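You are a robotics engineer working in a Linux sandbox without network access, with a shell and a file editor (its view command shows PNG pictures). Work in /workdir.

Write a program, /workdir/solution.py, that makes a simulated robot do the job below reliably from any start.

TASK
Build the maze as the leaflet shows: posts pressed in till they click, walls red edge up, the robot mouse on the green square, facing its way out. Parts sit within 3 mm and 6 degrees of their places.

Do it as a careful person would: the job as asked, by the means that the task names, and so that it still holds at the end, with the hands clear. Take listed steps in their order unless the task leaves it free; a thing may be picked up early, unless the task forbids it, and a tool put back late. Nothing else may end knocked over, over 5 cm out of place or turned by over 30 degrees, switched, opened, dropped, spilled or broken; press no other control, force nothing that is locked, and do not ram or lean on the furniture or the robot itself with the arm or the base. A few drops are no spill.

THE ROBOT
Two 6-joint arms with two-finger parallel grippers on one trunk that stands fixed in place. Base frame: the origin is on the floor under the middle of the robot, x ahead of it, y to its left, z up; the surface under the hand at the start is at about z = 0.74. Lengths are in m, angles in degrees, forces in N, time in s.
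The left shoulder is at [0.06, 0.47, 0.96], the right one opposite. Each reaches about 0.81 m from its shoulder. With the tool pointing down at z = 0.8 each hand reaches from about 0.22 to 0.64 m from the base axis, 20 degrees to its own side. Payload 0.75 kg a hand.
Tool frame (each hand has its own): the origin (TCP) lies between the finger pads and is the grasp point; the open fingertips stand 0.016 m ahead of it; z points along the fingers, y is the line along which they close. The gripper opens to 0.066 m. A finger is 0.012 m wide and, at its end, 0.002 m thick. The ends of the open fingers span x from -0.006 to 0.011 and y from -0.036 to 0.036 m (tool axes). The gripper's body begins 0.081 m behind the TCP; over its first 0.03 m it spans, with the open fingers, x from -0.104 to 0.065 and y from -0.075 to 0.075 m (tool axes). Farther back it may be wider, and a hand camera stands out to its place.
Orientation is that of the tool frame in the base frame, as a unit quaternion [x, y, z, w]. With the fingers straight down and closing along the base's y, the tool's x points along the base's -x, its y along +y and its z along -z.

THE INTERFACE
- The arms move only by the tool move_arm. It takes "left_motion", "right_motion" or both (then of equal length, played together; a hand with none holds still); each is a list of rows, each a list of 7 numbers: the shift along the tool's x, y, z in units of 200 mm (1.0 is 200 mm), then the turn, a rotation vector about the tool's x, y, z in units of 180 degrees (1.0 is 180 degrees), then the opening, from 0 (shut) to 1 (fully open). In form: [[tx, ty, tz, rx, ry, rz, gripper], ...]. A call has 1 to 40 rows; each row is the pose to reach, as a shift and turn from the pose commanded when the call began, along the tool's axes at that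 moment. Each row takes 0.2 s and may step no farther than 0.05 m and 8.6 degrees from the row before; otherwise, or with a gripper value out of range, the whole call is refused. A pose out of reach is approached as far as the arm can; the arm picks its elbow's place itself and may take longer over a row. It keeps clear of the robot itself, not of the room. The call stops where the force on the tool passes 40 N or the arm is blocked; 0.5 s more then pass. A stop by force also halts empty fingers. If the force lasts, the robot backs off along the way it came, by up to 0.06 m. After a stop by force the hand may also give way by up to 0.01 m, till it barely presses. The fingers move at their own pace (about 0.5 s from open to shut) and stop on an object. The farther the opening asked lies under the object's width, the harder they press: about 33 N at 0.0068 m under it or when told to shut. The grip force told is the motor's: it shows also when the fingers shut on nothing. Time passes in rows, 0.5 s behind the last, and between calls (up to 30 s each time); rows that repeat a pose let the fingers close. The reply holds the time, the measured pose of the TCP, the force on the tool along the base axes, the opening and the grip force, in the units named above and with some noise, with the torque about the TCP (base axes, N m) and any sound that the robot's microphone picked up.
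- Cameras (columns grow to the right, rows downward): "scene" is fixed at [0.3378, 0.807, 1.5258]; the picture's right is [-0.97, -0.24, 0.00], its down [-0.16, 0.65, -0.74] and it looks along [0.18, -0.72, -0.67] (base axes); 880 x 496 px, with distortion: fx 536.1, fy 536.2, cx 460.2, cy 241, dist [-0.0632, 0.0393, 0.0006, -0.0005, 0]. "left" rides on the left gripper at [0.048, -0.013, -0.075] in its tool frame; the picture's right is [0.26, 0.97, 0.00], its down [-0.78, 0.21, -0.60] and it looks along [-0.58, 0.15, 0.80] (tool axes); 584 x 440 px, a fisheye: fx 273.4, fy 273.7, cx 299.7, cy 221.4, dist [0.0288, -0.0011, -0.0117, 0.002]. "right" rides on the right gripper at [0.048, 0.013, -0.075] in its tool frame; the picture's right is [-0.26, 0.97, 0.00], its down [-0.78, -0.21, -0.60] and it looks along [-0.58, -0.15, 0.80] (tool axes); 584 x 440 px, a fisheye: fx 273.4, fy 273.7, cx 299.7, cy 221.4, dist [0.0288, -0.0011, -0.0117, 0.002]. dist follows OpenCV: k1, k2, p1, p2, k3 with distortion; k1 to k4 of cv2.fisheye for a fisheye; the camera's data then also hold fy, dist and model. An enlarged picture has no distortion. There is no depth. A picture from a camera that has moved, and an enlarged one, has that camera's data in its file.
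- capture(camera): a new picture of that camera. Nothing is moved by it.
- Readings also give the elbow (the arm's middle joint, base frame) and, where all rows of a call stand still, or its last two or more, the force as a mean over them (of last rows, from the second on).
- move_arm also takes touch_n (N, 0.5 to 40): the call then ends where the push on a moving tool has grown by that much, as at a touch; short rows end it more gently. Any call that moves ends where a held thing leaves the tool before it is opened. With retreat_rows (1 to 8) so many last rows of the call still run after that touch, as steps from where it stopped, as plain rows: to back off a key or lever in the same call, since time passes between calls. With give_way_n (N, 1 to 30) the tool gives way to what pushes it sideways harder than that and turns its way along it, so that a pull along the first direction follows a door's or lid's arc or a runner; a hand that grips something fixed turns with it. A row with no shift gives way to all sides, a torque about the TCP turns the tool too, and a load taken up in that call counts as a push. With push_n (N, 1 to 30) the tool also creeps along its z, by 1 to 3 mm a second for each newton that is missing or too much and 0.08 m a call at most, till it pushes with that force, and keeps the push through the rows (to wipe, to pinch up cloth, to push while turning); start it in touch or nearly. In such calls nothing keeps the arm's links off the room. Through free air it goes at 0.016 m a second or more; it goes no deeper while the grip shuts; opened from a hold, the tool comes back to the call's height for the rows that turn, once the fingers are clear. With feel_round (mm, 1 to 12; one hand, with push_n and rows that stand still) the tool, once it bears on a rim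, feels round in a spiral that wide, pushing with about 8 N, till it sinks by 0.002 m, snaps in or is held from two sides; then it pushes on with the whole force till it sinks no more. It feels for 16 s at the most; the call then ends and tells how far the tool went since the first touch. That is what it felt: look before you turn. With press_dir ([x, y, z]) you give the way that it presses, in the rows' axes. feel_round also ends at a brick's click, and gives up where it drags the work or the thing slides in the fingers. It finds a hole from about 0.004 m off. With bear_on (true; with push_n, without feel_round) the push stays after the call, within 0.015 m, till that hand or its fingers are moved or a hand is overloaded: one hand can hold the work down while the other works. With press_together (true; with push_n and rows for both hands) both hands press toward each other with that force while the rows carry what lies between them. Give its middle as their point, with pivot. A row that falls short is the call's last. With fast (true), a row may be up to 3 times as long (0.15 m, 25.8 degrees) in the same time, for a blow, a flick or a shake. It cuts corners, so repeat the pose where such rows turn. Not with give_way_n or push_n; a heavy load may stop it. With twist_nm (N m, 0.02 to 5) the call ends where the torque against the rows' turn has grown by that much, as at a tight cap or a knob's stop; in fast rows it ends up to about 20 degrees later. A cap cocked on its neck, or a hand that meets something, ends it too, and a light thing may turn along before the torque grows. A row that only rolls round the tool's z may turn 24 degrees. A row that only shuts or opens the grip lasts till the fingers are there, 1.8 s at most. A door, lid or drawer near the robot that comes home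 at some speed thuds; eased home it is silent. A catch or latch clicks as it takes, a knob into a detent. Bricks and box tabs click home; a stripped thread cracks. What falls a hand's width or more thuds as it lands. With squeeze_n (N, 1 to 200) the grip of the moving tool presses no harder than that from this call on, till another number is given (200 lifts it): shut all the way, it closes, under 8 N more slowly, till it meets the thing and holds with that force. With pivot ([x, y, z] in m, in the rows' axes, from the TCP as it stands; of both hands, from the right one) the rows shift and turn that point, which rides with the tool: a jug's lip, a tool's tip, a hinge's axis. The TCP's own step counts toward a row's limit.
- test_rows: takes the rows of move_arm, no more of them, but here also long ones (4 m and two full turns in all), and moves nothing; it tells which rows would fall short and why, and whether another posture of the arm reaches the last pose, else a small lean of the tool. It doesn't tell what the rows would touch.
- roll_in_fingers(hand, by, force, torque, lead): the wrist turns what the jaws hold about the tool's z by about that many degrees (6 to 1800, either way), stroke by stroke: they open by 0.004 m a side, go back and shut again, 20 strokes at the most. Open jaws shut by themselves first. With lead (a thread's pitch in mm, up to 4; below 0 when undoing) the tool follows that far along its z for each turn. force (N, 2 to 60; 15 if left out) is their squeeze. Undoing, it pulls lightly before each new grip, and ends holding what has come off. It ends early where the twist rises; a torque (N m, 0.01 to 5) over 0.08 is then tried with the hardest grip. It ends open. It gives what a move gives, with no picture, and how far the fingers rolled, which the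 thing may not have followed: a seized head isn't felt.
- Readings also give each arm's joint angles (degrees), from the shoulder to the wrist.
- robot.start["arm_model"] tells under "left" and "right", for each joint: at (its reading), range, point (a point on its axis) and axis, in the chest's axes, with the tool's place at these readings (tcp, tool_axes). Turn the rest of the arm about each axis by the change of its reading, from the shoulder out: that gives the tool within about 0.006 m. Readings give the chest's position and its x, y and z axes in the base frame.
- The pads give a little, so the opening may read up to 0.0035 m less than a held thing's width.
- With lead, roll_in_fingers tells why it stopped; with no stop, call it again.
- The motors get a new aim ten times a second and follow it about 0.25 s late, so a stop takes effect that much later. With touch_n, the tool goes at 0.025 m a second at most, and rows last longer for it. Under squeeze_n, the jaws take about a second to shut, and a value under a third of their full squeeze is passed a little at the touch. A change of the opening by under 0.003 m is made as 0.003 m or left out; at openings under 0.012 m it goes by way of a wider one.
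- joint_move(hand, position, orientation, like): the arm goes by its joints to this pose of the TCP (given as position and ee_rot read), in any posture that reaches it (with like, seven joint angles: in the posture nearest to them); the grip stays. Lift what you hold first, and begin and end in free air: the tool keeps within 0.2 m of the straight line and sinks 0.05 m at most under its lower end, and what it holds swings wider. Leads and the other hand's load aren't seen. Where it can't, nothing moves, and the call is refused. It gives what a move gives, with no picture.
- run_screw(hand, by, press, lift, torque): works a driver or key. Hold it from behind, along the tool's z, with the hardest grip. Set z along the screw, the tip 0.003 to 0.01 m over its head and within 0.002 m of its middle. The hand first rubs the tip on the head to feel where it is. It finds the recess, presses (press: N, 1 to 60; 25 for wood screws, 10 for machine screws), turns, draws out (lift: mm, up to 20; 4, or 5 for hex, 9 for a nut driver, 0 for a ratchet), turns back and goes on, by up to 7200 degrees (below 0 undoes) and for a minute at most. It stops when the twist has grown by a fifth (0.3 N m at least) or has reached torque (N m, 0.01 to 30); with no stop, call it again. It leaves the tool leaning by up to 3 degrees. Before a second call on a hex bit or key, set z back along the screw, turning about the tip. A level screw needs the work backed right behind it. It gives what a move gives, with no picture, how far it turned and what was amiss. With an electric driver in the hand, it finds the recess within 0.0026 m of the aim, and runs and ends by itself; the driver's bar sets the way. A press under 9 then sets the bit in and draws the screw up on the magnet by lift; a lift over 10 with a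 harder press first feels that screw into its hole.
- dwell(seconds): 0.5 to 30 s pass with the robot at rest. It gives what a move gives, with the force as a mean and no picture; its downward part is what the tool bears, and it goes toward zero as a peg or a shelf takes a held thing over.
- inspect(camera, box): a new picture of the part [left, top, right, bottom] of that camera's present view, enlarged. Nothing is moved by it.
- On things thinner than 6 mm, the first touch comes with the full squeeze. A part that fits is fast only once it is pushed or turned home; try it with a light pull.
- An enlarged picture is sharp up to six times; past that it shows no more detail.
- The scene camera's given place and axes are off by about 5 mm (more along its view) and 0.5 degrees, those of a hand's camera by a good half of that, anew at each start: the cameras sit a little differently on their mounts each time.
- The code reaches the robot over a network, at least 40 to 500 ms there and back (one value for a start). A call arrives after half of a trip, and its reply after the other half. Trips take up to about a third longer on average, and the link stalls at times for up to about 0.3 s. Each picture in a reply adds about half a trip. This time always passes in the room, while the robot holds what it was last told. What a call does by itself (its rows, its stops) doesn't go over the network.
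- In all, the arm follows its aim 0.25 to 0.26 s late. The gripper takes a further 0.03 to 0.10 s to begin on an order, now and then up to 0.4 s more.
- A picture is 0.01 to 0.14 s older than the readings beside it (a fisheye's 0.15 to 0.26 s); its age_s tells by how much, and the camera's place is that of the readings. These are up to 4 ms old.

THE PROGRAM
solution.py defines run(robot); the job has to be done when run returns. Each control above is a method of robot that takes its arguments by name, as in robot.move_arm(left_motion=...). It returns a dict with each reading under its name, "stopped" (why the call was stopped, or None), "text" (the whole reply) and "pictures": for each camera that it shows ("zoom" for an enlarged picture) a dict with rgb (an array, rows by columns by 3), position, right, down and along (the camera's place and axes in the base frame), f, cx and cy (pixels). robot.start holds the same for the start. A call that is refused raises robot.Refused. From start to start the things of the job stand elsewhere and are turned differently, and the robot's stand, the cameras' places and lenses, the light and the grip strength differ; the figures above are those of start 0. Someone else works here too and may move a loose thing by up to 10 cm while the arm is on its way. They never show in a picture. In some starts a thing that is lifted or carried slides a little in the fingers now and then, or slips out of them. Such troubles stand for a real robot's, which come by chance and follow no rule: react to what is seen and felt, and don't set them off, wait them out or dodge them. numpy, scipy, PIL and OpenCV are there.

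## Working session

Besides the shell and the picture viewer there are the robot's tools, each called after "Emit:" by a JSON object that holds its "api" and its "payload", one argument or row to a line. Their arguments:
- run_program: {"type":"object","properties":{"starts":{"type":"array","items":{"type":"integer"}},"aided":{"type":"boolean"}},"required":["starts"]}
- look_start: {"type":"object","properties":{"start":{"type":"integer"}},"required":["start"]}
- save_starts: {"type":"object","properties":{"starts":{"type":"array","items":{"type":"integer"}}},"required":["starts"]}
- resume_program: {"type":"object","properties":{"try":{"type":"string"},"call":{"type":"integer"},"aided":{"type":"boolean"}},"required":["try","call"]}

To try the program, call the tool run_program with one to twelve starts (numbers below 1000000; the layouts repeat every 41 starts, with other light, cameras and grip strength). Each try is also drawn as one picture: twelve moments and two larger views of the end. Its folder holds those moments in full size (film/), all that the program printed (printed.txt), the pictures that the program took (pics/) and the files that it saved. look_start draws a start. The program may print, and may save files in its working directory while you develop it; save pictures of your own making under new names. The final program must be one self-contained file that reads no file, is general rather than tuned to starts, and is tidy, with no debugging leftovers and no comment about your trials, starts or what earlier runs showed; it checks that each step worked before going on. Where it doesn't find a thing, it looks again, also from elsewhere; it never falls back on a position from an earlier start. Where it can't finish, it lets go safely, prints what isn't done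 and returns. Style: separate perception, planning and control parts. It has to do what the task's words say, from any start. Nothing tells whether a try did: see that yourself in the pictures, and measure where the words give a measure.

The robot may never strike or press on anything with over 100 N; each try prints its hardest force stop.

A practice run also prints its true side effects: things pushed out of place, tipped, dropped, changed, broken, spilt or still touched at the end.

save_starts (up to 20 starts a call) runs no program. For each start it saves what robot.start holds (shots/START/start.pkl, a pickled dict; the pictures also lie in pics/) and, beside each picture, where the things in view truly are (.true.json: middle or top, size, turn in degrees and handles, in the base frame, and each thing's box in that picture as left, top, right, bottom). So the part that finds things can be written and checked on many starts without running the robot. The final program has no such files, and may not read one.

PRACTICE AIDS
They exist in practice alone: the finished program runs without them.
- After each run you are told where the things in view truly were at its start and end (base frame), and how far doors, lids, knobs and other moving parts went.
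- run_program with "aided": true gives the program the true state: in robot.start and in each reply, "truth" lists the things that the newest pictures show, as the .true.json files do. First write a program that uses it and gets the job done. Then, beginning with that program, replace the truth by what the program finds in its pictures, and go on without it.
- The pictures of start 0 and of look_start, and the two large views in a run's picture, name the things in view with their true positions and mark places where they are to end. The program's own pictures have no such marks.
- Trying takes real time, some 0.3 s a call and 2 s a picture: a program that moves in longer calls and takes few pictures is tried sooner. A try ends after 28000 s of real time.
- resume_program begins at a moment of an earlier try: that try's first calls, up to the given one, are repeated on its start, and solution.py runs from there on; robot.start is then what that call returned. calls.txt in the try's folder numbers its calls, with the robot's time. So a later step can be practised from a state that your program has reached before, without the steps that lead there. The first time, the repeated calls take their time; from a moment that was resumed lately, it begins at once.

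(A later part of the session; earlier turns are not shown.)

```bash
cd /workdir && ls && wc -l src/* && cat src/00_head.py src/10_kit.py
```

```text
dev
pics
runs
shots
solution.py
src
start0
  154 src/00_head.py
  195 src/10_kit.py
  192 src/20_vision.py
  119 src/25_finders.py
  141 src/30_arm.py
  275 src/40_plan.py
  198 src/50_control.py
  338 src/60_job.py
 1612 total
"""Build the practice maze: posts, walls, goal beacon and robot mouse.

All poses are 4 x 4 matrices in the board frame: its origin lies in the middle
of the maze floor, x points from the green square's row to the gold square's
row, y towards the green square's side and z up.  Lengths are in metres.
"""
import itertools

import cv2
import numpy as np
from scipy.spatial import ConvexHull
from scipy.spatial.transform import Rotation

MM = 1e-3
DEG = np.pi / 180
EX, EY, EZ = np.eye(3)


class Trouble(Exception):
    """A step did not work."""


# ----------------------------------------------------------------------------
# Geometry
# ----------------------------------------------------------------------------

def rot(vector):
    return cv2.Rodrigues(np.asarray(vector, float))[0]


def rotvec(matrix):
    return Rotation.from_matrix(matrix).as_rotvec()


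def pose(position=(0, 0, 0), rotation=None):
    T = np.eye(4)
    T[:3, 3] = position
    if rotation is not None:
        T[:3, :3] = rotation
    return T


def upright(position, yaw=0.0):
    return pose(position, rot(yaw * EZ))


def inv(T):
    return pose(-T[:3, :3].T @ T[:3, 3], T[:3, :3].T)


def apply(T, points):
    return np.asarray(points) @ T[:3, :3].T + T[:3, 3]


def exp6(x):
    return pose(x[:3], rot(x[3:]))


def log6(T):
    return np.r_[T[:3, 3], rotvec(T[:3, :3])]


def gap6(goal, T):
    """Shift and turn (about T's origin, in outer axes) that take T to goal."""
    return np.r_[goal[:3, 3] - T[:3, 3], rotvec(goal[:3, :3] @ T[:3, :3].T)]


def nudged(T, x):
    return pose(T[:3, 3] + x[:3], rot(x[3:]) @ T[:3, :3])


def raised(T, height):
    return pose(height * EZ) @ T


def unit(v):
    return v / (np.linalg.norm(v, axis=-1, keepdims=True) + 1e-12)


def yaw_of(T):
    return np.arctan2(T[1, 0], T[0, 0])


def tilt_of(T):
    return np.arccos(np.clip(T[2, 2], -1, 1))


def wrap(angle, period=2 * np.pi):
    return (angle + period / 2) % period - period / 2


def orthonormal(columns):
    u, _, v = np.linalg.svd(np.array(columns, float).T)
    return u @ v


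def tool_pose(position, heading, lean=0.0, roll=0.0):
    """Fingers down, then leaning towards the heading and rolled about it."""
    turn = rot(heading * EZ) @ rot(roll * EX) @ rot(-lean * EY)
    return pose(position, turn @ np.diag([-1.0, 1.0, -1.0]))


class Solid:
    """A convex body, as the hull of its corners."""

    def __init__(self, corners, planes=None):
        self.corners = np.array(corners, float)
        if planes is None:
            planes = np.unique(np.round(ConvexHull(self.corners).equations, 7), axis=0)
        self.planes = planes
        self.low, self.high = self.corners.min(0), self.corners.max(0)

    def at(self, T):
        return Solid(apply(T, self.corners), self.planes @ inv(T))

    def heights(self, points):
        """How far each point lies outside each face's plane."""
        return points @ self.planes[:, :3].T + self.planes[:, 3]


def box(xs, ys, zs):
    """A solid from its spans in millimetres."""
    return Solid(np.array(list(itertools.product(xs, ys, zs))) * MM)


def placed(T, solids):
    return [solid.at(T) for solid in solids]


def cylinder(radius, zs):
    """An upright solid from its radius and span in millimetres."""
    angles = np.arange(0, 360, 22.5) * DEG
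    return Solid(np.array([(radius * np.cos(a), radius * np.sin(a), z) for a in angles for z in zs]) * MM)


def skin(corners, counts):
    """Points all over a body with eight corners, given in the order of box."""
    shares = np.array([share for share in itertools.product(*(np.linspace(0, 1, n) for n in counts))
                       if 0 in share or 1 in share])
    weights = [np.where(corner, shares, 1 - shares).prod(1) for corner in itertools.product((0, 1), repeat=3)]
    return np.transpose(weights) @ corners


def distances(points, solids, limit):
    """How far each point is at least from the solids, up to a limit."""
    result = np.full(len(points), limit)
    low, high = points.min(0, initial=9) - limit, points.max(0, initial=-9) + limit
    x, y, z = points.T.copy()
    for solid in solids:
        if (solid.low < high).all() and (solid.high > low).all():
            a, b = solid.low - limit, solid.high + limit
            near = np.flatnonzero((x > a[0]) & (x < b[0]) & (y > a[1]) & (y < b[1]) & (z > a[2]) & (z < b[2]))
            result[near] = np.minimum(result[near], solid.heights(points[near]).max(1))
    return result


# ----------------------------------------------------------------------------
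# The kit and its leaflet
# ----------------------------------------------------------------------------

PITCH = 90 * MM
HEIGHT = 40 * MM
TABLE = -12 * MM
PEG = 9 * MM

# Grid points are (column, row) as in the leaflet's view from above.  Within a
# step the far places come first, since the hands reach over the near ones.
POST_HOLES = [(3, 2), (2, 2), (3, 1), (1, 2), (2, 1), (1, 1)]
WALL_LINES = [((0, 2), (1, 2)), ((1, 1), (2, 1)), ((1, 0), (1, 1)),
              ((2, 2), (2, 3)), ((2, 2), (3, 2)), ((3, 1), (3, 2))]
GREEN_CELL = (0.5, 0.5)
GOLD_CELL = (2.5, 2.5)

RED, GREEN = (1, -1, 0), (-1, 1, 0)
ANY = (0, 0, 0)
WHITE, GOLD, BLUE = (0, 0.3, 0.7), (0.5, 0.5, -1), (-1, 0, 1)


def grid(column, row, z=0.0):
    return np.array([(row - 1.5) * PITCH, (2 - column) * PITCH, z])


def wall_place(a, b):
    return upright((grid(*a) + grid(*b)) / 2, 0 if a[0] == b[0] else 90 * DEG)


def line(a, b, inward, colour, count):
    """Edge samples, one a row: point, direction, way into the face, colour."""
    a, b = np.array(a, float), np.array(b, float)
    points = a + np.outer((np.arange(count) + 0.5) / count, b - a)
    return np.hstack([points, np.tile(np.r_[unit(b - a), inward, colour], (count, 1))])


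def rectangle(centre, hx, hy, colour, nx, ny, side=1):
    c, rows = np.array(centre, float), []
    for s in (-1, 1):
        rows.append(line(c + [-0.85 * hx, s * hy, 0], c + [0.85 * hx, s * hy, 0], -s * side * EY, colour, nx))
        rows.append(line(c + [s * hx, -0.85 * hy, 0], c + [s * hx, 0.85 * hy, 0], -s * side * EX, colour, ny))
    return np.vstack(rows)


def moved(T, edges):
    R = T[:3, :3].T
    return np.hstack([apply(T, edges[:, :3]), edges[:, 3:6] @ R, edges[:, 6:9] @ R, edges[:, 9:]])


def post_top(count):
    ribs = [rectangle((a * 5.1 * MM, b * 5.1 * MM, HEIGHT), 1.9 * MM, 1.9 * MM, RED, count, count)
            for a in (-1, 1) for b in (-1, 1)]
    return np.vstack(ribs + [rectangle((0, 0, HEIGHT), 3.3 * MM, 3.3 * MM, RED, count, count)])


def crease(a, b, count):
    """Samples of an edge without a known colour, between points in millimetres."""
    return line(np.array(a) * MM, np.array(b) * MM, 0 * EX, ANY, count)


def repeated(rows, times):
    """The edges and their copies, turned evenly about the vertical."""
    return np.vstack([moved(upright((0, 0, 0), 2 * np.pi * k / times), np.vstack(rows)) for k in range(times)])


def socket(centre):
    c = centre + 0.1 * MM * EZ
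    return np.vstack([rectangle(c, 6.6 * MM, 6.6 * MM, WHITE, 4, 4),
                      rectangle(c, 3.6 * MM, 3.6 * MM, WHITE, 3, 3, side=-1)])


RIM_POSTS = [(i, j) for i in range(5) for j in range(4) if (i, j) not in POST_HOLES]
RIM_WALLS = ([((i, j), (i, j + 1)) for i in (0, 4) for j in range(3)]
             + [((i, j), (i + 1, j)) for j in (0, 3) for i in range(4)])


def board_edges():
    rows = [socket(grid(*hole)) for hole in POST_HOLES + [GOLD_CELL]]
    rows += [moved(pose(grid(*point)), post_top(1)) for point in RIM_POSTS]
    for ends in RIM_WALLS:
        T = wall_place(*ends)
        rows.append(moved(T, rectangle((0, 0, HEIGHT), 40 * MM, 5.9 * MM, RED, 12, 0)))
        s = -np.sign(T[:3, 1] @ T[:3, 3])
        rows.append(moved(T, line((-34 * MM, s * 6 * MM, 0), (34 * MM, s * 6 * MM, 0), EZ, WHITE, 8)))
    for cell, colour in ((GREEN_CELL, GREEN), (GOLD_CELL, GOLD)):
        rows.append(rectangle(grid(*cell, 0.1 * MM), 33 * MM, 33 * MM, colour, 12, 12))
    return np.vstack(rows)


BOARD_EDGES = board_edges()
RIM_SOLIDS = ([box((x - 6, x + 6), (-186, 186), (0, 40)) for x in (-135, 135)]
              + [box((-141, 141), (y - 6, y + 6), (0, 40)) for y in (-180, 180)])

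PEG_EDGES = repeated([crease((3.45, 3.45, -7), (3.45, 3.45, 0), 5), crease((3.45, -3, -7.5), (3.45, 3, -7.5), 4),
                      crease((2.45, -2, -9), (2.45, 2, -9), 3)], 4)
PEG_SOLID = Solid(np.vstack([box((-3.45, 3.45), (-3.45, 3.45), (-7.5, 0)).corners,
                             box((-2.45, 2.45), (-2.45, 2.45), (-9, 0)).corners]))
POST_EDGES = np.vstack([post_top(3), PEG_EDGES, repeated(
    [crease((7, 7, 1), (7, 7, 39), 20)]
    + [crease((7, y, 1), (7, y, 37), 10) for y in (-2.1, 2.1)]
    + [crease((7, y * 2.6, 0), (7, y * 6.6, 0), 4) for y in (-1, 1)], 4)])
POST_SOLIDS = ([box((a * 2.1, a * 7), (b * 2.1, b * 7), (0, 38)) for a in (-1, 1) for b in (-1, 1)]
               + [box((-3.45, 3.45), (-3.45, 3.45), (0, 40)), PEG_SOLID])
WALL_EDGES = np.vstack([rectangle((0, 0, HEIGHT), 37.5 * MM, 5.9 * MM, RED, 20, 5), repeated(
    [crease((-35, 6, 0), (35, 6, 0), 16)]
    + [crease((x, 6, 3), (x, 6, 39), 8) for x in (-37.5, 37.5)]
    + [crease((41, y, 3), (41, y, 39), 6) for y in (-1.6, 1.6)], 2)])
WALL_SOLIDS = [box((-37.5, 37.5), (-6, 6), (0, 40)), box((-41, 41), (-1.6, 1.6), (0, 40))]


def ring(radius, z, count):
    """Samples of a level circle, in millimetres."""
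    return repeated([crease((radius, -1, z), (radius, 1, z), 1)], count)


def outline(corners, z, colour, spacing):
    """Samples of a level, anticlockwise polygon of one colour, in millimetres."""
    corners = np.array([(x, y, z) for x, y in corners]) * MM
    return np.vstack([line(a, b, unit(np.cross(EZ, b - a)), colour, int(np.linalg.norm(b - a) / (spacing * MM)))
                      for a, b in zip(corners, np.roll(corners, -1, 0))])


def mirrored(half):
    return half + [(x, -y) for x, y in half[::-1] if y]


def beacon_edges(eye):
    """The beacon is round, so its outline depends on where the eye is."""
    rows = [PEG_EDGES, ring(12, 0, 36), ring(12, 30, 36), ring(10, 30, 24)]
    for radius, low, high, count in ((12, 2, 28, 26), (10, 31, 37, 6)):
        for side in (-1, 1):
            angle = np.arctan2(eye[1], eye[0]) + side * np.arccos(min(1, radius * MM / np.hypot(*eye[:2])))
            rows.append(moved(upright((0, 0, 0), angle), crease((radius, 0, low), (radius, 0, high), count)))
    return np.vstack(rows)


BEACON_SOLIDS = [cylinder(12, (0, 30)), cylinder(10, (30, 44)), PEG_SOLID]
MOUSE_PLATE = mirrored([(-25, -14), (1, -14), (7, -19), (17, -19), (28, -10)])
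MOUSE_EDGES = np.vstack(
    [outline(mirrored([(-19, -2.6), (-9.3, -2.6), (-9.3, -7.5), (3, 0)]), 32, (1, 0.5, 0), 1.5)]
    + [outline(mirrored([(-22.5, -9.5), (6.5, -9.5)]), z, BLUE, 3) for z in (17.5, 31.5)]
    + [outline(MOUSE_PLATE, z, GREEN, 4) for z in (3, 5)]
    + [line((x * MM, y * MM, 19 * MM), (x * MM, y * MM, 30 * MM), -unit(np.array([x + 8, y, 0])), BLUE, 4)
       for x in (-22.5, 6.5) for y in (-9.5, 9.5)]
    + [moved(pose((-11.5 * MM, y * MM, 11.5 * MM), rot(90 * DEG * EX)), ring(6.8, 0, 12)) for y in (-20.6, 20.6)])
MOUSE_SOLIDS = ([box((-22.4, 6.4), (-9.4, 9.4), (17, 31.4)), box((-21, -2), (-13.5, 13.5), (5, 17)),
                 box((-25, 1), (-14, 14), (3, 5)), box((9, 24), (-15, 15), (5, 9)), box((18, 22), (-2, 2), (0, 3)),
                 Solid(np.array([(x, y, z) for x, y in MOUSE_PLATE[1:-1] for z in (3, 5)]) * MM)]
                + [cylinder(11.5, (-3, 3)).at(pose((-11.5 * MM, y * MM, 11.5 * MM), rot(90 * DEG * EX)))
                   for y in (-17.5, 17.5)])

# The fingers pinch with their very tips, at this point of the tool frame.
PINCH = np.array([3.2, 0, 15.5]) * MM
FINGERTIP = np.array([9, 0, 17]) * MM


class Kind:
    """A sort of part: its looks, its shape and where it can be pinched.

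    Its frame lies in the middle of its body's underside.  From above it shows
    a patch of its colour around the mark.  Each pinch is x and z, the hand's
    heading, the width and how risky it is.  All is in millimetres and degrees.
    """

    def __init__(self, name, count, edges, solids, turns, colour, mark, patch, pinches):
        self.name, self.count, self.solids, self.colour = name, count, solids, colour
        self.edges = edges if callable(edges) else lambda eye: edges
        self.mark, self.patch = np.array(mark) * MM, np.array(patch) * MM
        self.twins = np.array([upright((0, 0, 0), 2 * np.pi * k / turns) for k in range(turns)])
        points = np.vstack([solid.corners for solid in solids] + [self.edges(EX)[:, :3]])
        self.points = points[np.unique(np.round(points / (4 * MM)), axis=0, return_index=True)[1]]
        self.middle = (points.min(0) + points.max(0)) / 2
        self.pegged = PEG_SOLID in solids
        leans = np.arange(-180, 180, 5) * DEG
        self.grasps = np.array([tool_pose((x * MM, 0, z * MM), heading * DEG, lean) @ pose(-PINCH)
                                for x, z, heading, _, _ in pinches for lean in leans])
        self.widths = np.repeat([pinch[3] * MM for pinch in pinches], len(leans))
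        self.risks = np.repeat([pinch[4] for pinch in pinches], len(leans))


POST = Kind("post", 6, POST_EDGES, POST_SOLIDS, 4, RED, (0, 0, 40), (14, 14),
            [(0, z, heading, width, risk + more) for heading, width, risk in ((0, 14, 0), (45, 19.8, 1))
             for z, more in ((30, 0), (20, 0.5), (8, 1))])
WALL = Kind("wall", 6, WALL_EDGES, WALL_SOLIDS, 2, RED, (0, 0, 40), (75, 12),
            [(x, z, 0, 12, (x / 31) ** 2) for x in (-31, -16, 0, 16, 31) for z in (31, 24)])
BEACON = Kind("beacon", 1, beacon_edges, BEACON_SOLIDS, 4, GOLD, (0, 0, 12), (28, 20),
              [(0, z, heading, width, risk) for heading in range(0, 90, 15)
               for z, width, risk in ((6, 24, 0), (15, 24, 0), (26, 24, 0), (34, 20, 1))])
MOUSE = Kind("mouse", 1, MOUSE_EDGES, MOUSE_SOLIDS, 1, BLUE, (-8, 0, 32), (36, 24),
             [(x, 27, heading, 20, 0) for heading in (0, 180) for x in (-7, 0)]
             + [(-8, 25, heading, 30, 0.5) for heading in (90, 270)])
KINDS = [POST, WALL, BEACON, MOUSE]
```

```bash
cd /workdir && cat src/30_arm.py src/50_control.py
```

```text
# ----------------------------------------------------------------------------
# Arm model: kinematics, calibrated against the board
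# ----------------------------------------------------------------------------

JOINTS = [0, 1, 3, 4, 5, 6]


class Chain:
    """Kinematics of one arm in the base frame, by its motors' readings."""

    def __init__(self, model, chest):
        self.rest = np.radians(model["at"])[JOINTS]
        self.points = apply(chest, np.array(model["point"])[JOINTS])
        self.axes = unit(np.array(model["axis"])[JOINTS] @ chest[:3, :3].T)
        self.tool = chest @ pose(model["tcp"], orthonormal(model["tool_axes"]))
        self.low, self.high = np.radians(model["range"])[JOINTS].T

    def forward(self, q):
        """The tool's pose and its Jacobian."""
        T, axes, points = np.eye(4), [], []
        for axis, point, angle in zip(self.axes, self.points, q - self.rest):
            axes.append(T[:3, :3] @ axis)
            points.append(apply(T, point))
            R = rot(axis * angle)
            T = T @ pose(point - R @ point, R)
        T = T @ self.tool
        return T, np.vstack([np.cross(axes, T[:3, 3] - points).T, np.transpose(axes)])

    def inverse(self, poses):
        """Joint angles for an array of tool poses, elbow up; NaN where out of reach."""
        shoulder, elbow, wrist = self.points[[1, 2, 4]]
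        upper, fore = np.linalg.norm(elbow - shoulder), np.linalg.norm(wrist - elbow)
        reach = poses[:, :3, 3] - np.linalg.norm(self.tool[:3, 3] - wrist) * poses[:, :3, 2] - shoulder
        length = np.linalg.norm(reach, axis=1)
        slope = np.arccos(reach[:, 2] / length)
        with np.errstate(invalid="ignore"):
            lift = slope - np.arccos((length ** 2 + upper ** 2 - fore ** 2) / (2 * length * upper))
            pitch = slope + np.arccos((length ** 2 + fore ** 2 - upper ** 2) / (2 * length * fore))
        swing = np.arctan2(reach[:, 1], reach[:, 0])
        lift -= self.rest[2] - np.arccos(unit(elbow - shoulder) @ unit(wrist - elbow))
        R = Rotation.from_euler("ZY", np.nan_to_num(np.c_[swing, pitch])).as_matrix().transpose(0, 2, 1) @ poses[:, :3, :3]
        hand = np.sign(self.axes[0, 2])
        return np.c_[hand * swing, lift, pitch - lift, hand * np.arctan2(R[:, 1, 2], R[:, 0, 2]),
                     np.arccos(np.clip(R[:, 2, 2], -1, 1)), hand * np.arctan2(R[:, 2, 1], -R[:, 2, 0])]

    def angles(self, T, near, precision):
        """Joint angles from a pose reading and the coarser joint readings."""
        q, weight = near.copy(), 1 / np.r_[[0.12 * MM] * 3, [precision] * 3]
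        for _ in range(2):
            F, J = self.forward(q)
            A = np.vstack([J * weight[:, None], np.eye(6) / (0.1 * DEG)])
            q += np.linalg.lstsq(A, np.r_[gap6(T, F) * weight, (near - q) / (0.1 * DEG)], rcond=None)[0]
        return q


class Calibration:
    """Where the tool and its camera truly are in the board frame.

    The unknowns are the joints' offsets, the camera's seat on the hand and
    the base's place in the board frame.
    """

    DOUBT = np.r_[np.array([1, 1, 1, 4, 4, 4]) * DEG, [4 * MM] * 3, [0.4 * DEG] * 3,
                  [50 * MM] * 3, 0.3 * DEG, 0.3 * DEG, 10 * DEG]
    PLAY = np.array([0.08, 0.04, 0.06, 0.1, 0.1, 0.1]) * DEG

    def __init__(self, chain, mount):
        self.chain, self.told_mount = chain, mount
        self.sightings = []
        self.restart(np.eye(4))

    def restart(self, base):
        self.first_base, self.values = base, np.zeros(18)
        self.sightings.clear()
        self._unpack()

    def _unpack(self):
        self.offsets = self.values[:6]
        self.mount = self.told_mount @ exp6(self.values[6:12])
        self.base = exp6(self.values[12:]) @ self.first_base
        self.local = np.zeros(6)

    def forward(self, q):
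        T, J = self.chain.forward(q + self.offsets + self.local)
        return self.base @ T, np.kron(np.eye(2), self.base[:3, :3]) @ J

    def tool(self, q):
        return self.forward(q)[0]

    def inverse(self, poses):
        q = self.chain.inverse(inv(self.base) @ poses) - self.offsets - self.local
        return wrap(q)

    def camera(self, q):
        return self.tool(q) @ self.mount

    def _camera_equations(self, q, fit):
        tool, J = self.forward(q)
        camera = tool @ self.mount
        lever = np.eye(6)
        lever[:3, 3:] = np.cross(np.eye(3), camera[:3, 3] - tool[:3, 3]).T
        about_origin = np.eye(6)
        about_origin[:3, 3:] = np.cross(np.eye(3), camera[:3, 3]).T
        joints = lever @ J
        noise = 4 * np.linalg.inv(fit.information + 1e-3 * np.eye(6)) + (joints * self.PLAY ** 2) @ joints.T
        slopes = np.hstack([joints, np.kron(np.eye(2), camera[:3, :3]), about_origin])
        return gap6(fit.pose, camera), slopes, np.linalg.inv(noise)

    def add(self, q, fit):
        """Take in a sighting of the board and solve for the unknowns anew."""
        self.sightings.append((q, fit))
        for _ in range(4 if len(self.sightings) < 10 else 1):
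            self._unpack()
            A, b = np.diag(1 / self.DOUBT ** 2), -self.values / self.DOUBT ** 2
            for sighting in self.sightings:
                gap, slopes, weight = self._camera_equations(*sighting)
                weight = weight / (1 + gap @ weight @ gap / 60) if len(self.sightings) > 4 else weight
                A, b = A + slopes.T @ weight @ slopes, b + slopes.T @ weight @ gap
            self.values = self.values + np.linalg.solve(A, b)
        self._unpack()
        gap, slopes, weight = self._camera_equations(q, fit)
        self.local = self.PLAY ** 2 * (slopes[:, :6].T @ weight @ gap)

    def solve(self, goal, q, low, high, lever=0.05):
        """Joint angles within bounds that come nearest to the goal, and the gap left."""
        weight = np.r_[1, 1, 1, [lever] * 3]
        q = np.clip(q, low, high)
        for _ in range(40):
            T, J = self.forward(q)
            gap = gap6(goal, T)
            J, free = J * weight[:, None], np.ones(6, bool)
            for _ in range(2):
                A = J * free
                step = np.linalg.solve(A.T @ A + 2e-6 * np.eye(6), A.T @ (gap * weight))
                free &= ~(((q <= low) & (step < 0)) | ((q >= high) & (step > 0)))
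            if np.abs(step).max() < 1e-5:
                break
            q = np.clip(q + step * min(1, 0.4 / np.abs(step).max()), low, high)
        return q, gap


# ----------------------------------------------------------------------------
# Control
# ----------------------------------------------------------------------------

FULL_OPENING = 66 * MM
CUBE = np.array(list(itertools.product(np.linspace(-1, 1, 17), repeat=3)))


class Friction:
    """A joint moves only once its aim leads it by its sag plus or minus its drag."""

    STIFFNESS = np.array([0.75, 2.06, 2.07, 0.17, 0.65, 0.18]) / DEG
    PRESSING = np.array([1.4, 4.4, 4.0, 0.4, 1.5, 0.3]) / DEG
    DRAG = np.array([0.29, 0.8, 0.42, 0.2, 0.18, 0.2]) * DEG
    BIAS = np.array([0, 0, 0.15, 0, 0, 0])

    def __init__(self):
        self.sag = np.array([0, -1.35, -0.8, 0, -0.15, 0]) * DEG
        self.count = 0

    def follow(self, q, aims):
        return np.clip(q, aims - self.sag - self.DRAG, aims - self.sag + self.DRAG)

    def learn(self, step, lead, torques, turned):
        """Update the sag from a free move; a turn of the tool calls for a fresh estimate."""
        strain = np.clip((torques - self.BIAS) / self.STIFFNESS, -1.1 * self.DRAG, 1.1 * self.DRAG)
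        if not turned:
            strain = np.where(np.abs(step) > 0.25 * DEG, np.sign(step) * self.DRAG, strain)
        self.count = 1 if turned else min(self.count + 1, 3)
        self.sag[1:] += (lead - strain - self.sag)[1:] / self.count


class Hand:
    """One arm with its gripper and camera, steered joint by joint."""

    def __init__(self, robot, name):
        start = robot.start
        self.robot, self.name = robot, name
        self.side = 1 if name == "left" else -1
        chest = pose(start["chest position"], orthonormal(start["chest axes"]))
        self.chain = Chain(start["arm_model"][name], chest)
        self.low = self.chain.low + np.array([5, 5, 20, 8, 113, 8]) * DEG
        self.high = self.chain.high - np.array([5, 1, 10, 8, 6, 8]) * DEG
        self.read(start)
        picture = start["pictures"][name]
        self.lens, self.picture_size = Lens(picture), np.array(picture["rgb"].shape[1::-1])
        self.model = Calibration(self.chain, inv(self.told) @ View(picture).told)
        self.friction, self.shape = Friction(), Shape(self.side)
        self.home = np.array([10, -5, 105, 0, 70, 0]) * DEG
        self.other, self.clicked = None, False
        self.opening = FULL_OPENING
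        self.aim = self.q.copy()

    def read(self, reply):
        def value(key):
            return reply[f"{self.name}_{key}"]

        self.reply = reply
        self.told = pose(value("position"), Rotation.from_quat(value("ee_rot")).as_matrix())
        self.q = self.chain.angles(self.told, np.radians(value("joint angles"))[JOINTS], 0.06 * DEG)
        self.width = value("grip_width")
        self.force = np.array(reply.get(f"{self.name}_mean force", value("force")))
        J = self.chain.forward(self.q)[1]
        wrist, G = -J[3:, 3:].T @ value("wrist_torque"), np.linalg.inv(J.T)[:3]
        self.torques = np.r_[-np.linalg.solve(G[:, :3], self.force + G[:, 3:] @ wrist), wrist]

    @property
    def tool(self):
        return self.model.tool(self.q)

    def solve(self, goal, near=None):
        return self.model.solve(goal, self.q if near is None else near, self.low, self.high)

    def jump(self, T):
        """Go to a pose in the base frame; this also fixes what the arm is told."""
        self.read(self.robot.joint_move(hand=self.name, position=T[:3, 3].tolist(),
                                        orientation=Rotation.from_matrix(T[:3, :3]).as_quat().tolist()))
        self.aim = self.q.copy()
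        for _ in range(4):
            F, J = self.chain.forward(self.aim)
            self.aim += np.linalg.solve(J, gap6(T, F))

    def play(self, aims, pace=0.04, rest=0, free=True, **options):
        """Lead the joints through the aims, in rows of at most pace metres."""
        steps, q = [], self.aim
        for aim in aims:
            aim = np.clip(aim, self.low - 6 * DEG, self.high + 0.9 * DEG)
            count = 1
            while True:
                path = np.linspace(q, aim, count + 1)
                poses = [self.chain.forward(p)[0] for p in path]
                gaps = np.array([gap6(a, b) for a, b in zip(poses, poses[1:])])
                excess = max(np.linalg.norm(gaps[:, :3], axis=1).max() / pace,
                             np.linalg.norm(gaps[:, 3:], axis=1).max() / min(8.3 * DEG, pace / 0.2))
                if excess <= 1:
                    break
                count = max(count + 1, int(count * excess))
            steps += list(path[1:])
            q = aim
        steps += steps[-1:] * rest
        for first in range(0, len(steps), 40):
            batch, before = steps[first:first + 40], self.q
            command = self.chain.forward(self.aim)[0]
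            rows = [np.r_[log6(inv(command) @ self.chain.forward(aim)[0]) / np.repeat([0.2, np.pi], 3),
                          self.opening / FULL_OPENING].tolist() for aim in batch]
            reply = self.robot.move_arm(**{f"{self.name}_motion": rows}, **options)
            self.read(reply)
            self.aim = batch[-1]
            keep('move', (self.name, before, self.q, np.array(batch), self.torques, self.force, free, self.friction.sag.copy(), rows[-1], self.width))  # dbg
            self.clicked |= "snap" in str(reply.get("heard"))
            if reply["stopped"] or "out of reach" in reply["text"]:
                self.jump(self.told)
                raise Trouble(f"the {self.name} arm was held up: {reply['stopped'] or 'out of reach'}")
            if free:
                self.friction.learn(self.q - before, self.aim - self.q, self.torques, np.abs(rows[-1][3:6]).max() > 1e-4)

    def travel(self, path, pace=0.04, rest=0):
        """Go through joint positions without looking at the result."""
        aims, q = [], self.q
        for goal in path:
            aims.append(goal + self.friction.sag + Friction.DRAG * np.tanh((goal - q) / (0.3 * DEG)))
            q = goal
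        self.play(aims, pace, rest)

    def steer(self, point, goal, weights=(1, 1, 0.4), **options):
        """Shift the command, without turning it, so that a point on the tool comes to the goal."""
        T, J = self.model.forward(self.q)
        here = apply(T, point)
        effect = J[:3] + np.cross(J[3:].T, here - T[:3, 3]).T
        command, K = self.chain.forward(self.aim)
        linked = np.vstack([np.eye(3), -np.linalg.solve(K[3:, 3:], K[3:, :3])])
        best, span = np.zeros(3), 2.5 * DEG + 6 * np.linalg.norm(goal - here)
        for _ in range(4):
            trials = best + span * CUBE
            moves = self.friction.follow(self.q, self.aim + trials @ linked.T) - self.q
            misses = (here + moves @ effect.T - goal) * weights
            best = trials[((misses ** 2).sum(1) + 1e-4 * (trials ** 2).sum(1)).argmin()]
            span /= 4
        aim = self.aim + linked @ best
        for _ in range(2):
            F, K = self.chain.forward(aim)
            aim[3:] += np.linalg.solve(K[3:, 3:], gap6(command, F)[3:])
        self.play([aim], **options)

    def grip(self, opening, **options):
        self.opening = opening
        self.play([self.aim], rest=1, free=False, **options)

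    def settle(self, point, goal, across, along, tries=8, axis=EZ):
        """Steer until the point is near enough to the goal, across the axis and along it."""
        weights = np.where(np.abs(axis) > 0.9, 0.4, 1)
        for _ in range(tries):
            miss = apply(self.tool, point) - goal
            trace('   miss', miss / MM)  # dbg
            if np.linalg.norm(np.cross(miss, axis)) < across and abs(miss @ axis) < along:
                return True
            self.steer(point, goal, weights)
        return False

    def glide(self, goal, pace=0.02, rest=0):
        """Move the tool to the goal along a straight line."""
        start, q, path = self.tool, self.q, []
        gap = gap6(goal, start)
        count = 1 + int(max(np.linalg.norm(gap[:3]) / 0.02, np.linalg.norm(gap[3:]) / 0.1))
        for share in np.arange(1, count + 1) / count:
            q = self.solve(nudged(start, share * gap), q)[0]
            path.append(q)
        self.travel(path, pace, rest)

    def turn(self, point, twist):
        """Turn the tool about a point on it."""
        command, J = self.chain.forward(self.aim)
        twist = self.model.base[:3, :3].T @ twist
        step = np.linalg.solve(J, np.r_[np.cross(command[:3, :3] @ point, twist), twist])
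        self.play([self.aim + step])

    def push(self, point, force, q):
        """Lead the joints beyond q by as much as makes the point press with the force."""
        T, J = self.model.forward(q)
        effect = J[:3] + np.cross(J[3:].T, T[:3, :3] @ point).T
        lead = effect.T @ force / Friction.PRESSING
        self.play([q + self.friction.sag + lead + Friction.DRAG * np.tanh(3 * lead / Friction.DRAG)], 0.01, 1, False)

    def picture(self, point=None, half=150):
        """A picture from this hand's camera, enlarged around the point if one is given."""
        if point is None:
            view = View(self.robot.capture(camera=self.name)["pictures"][self.name])
        else:
            centre = self.lens.project(apply(inv(self.model.camera(self.q)), point)[None])[0]
            centre = np.clip(centre, half, self.picture_size - half)
            window = [int(v) for v in np.r_[centre - half, centre + half]]
            view = View(self.robot.inspect(camera=self.name, box=window)["pictures"]["zoom"])
        self.q = self.chain.angles(view.told @ inv(self.model.told_mount), self.q, 0.03 * DEG)
        view.pose = self.model.camera(self.q)
        view.blinds = self.shape.solids(self.tool, self.width)[:2]
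        return view
```

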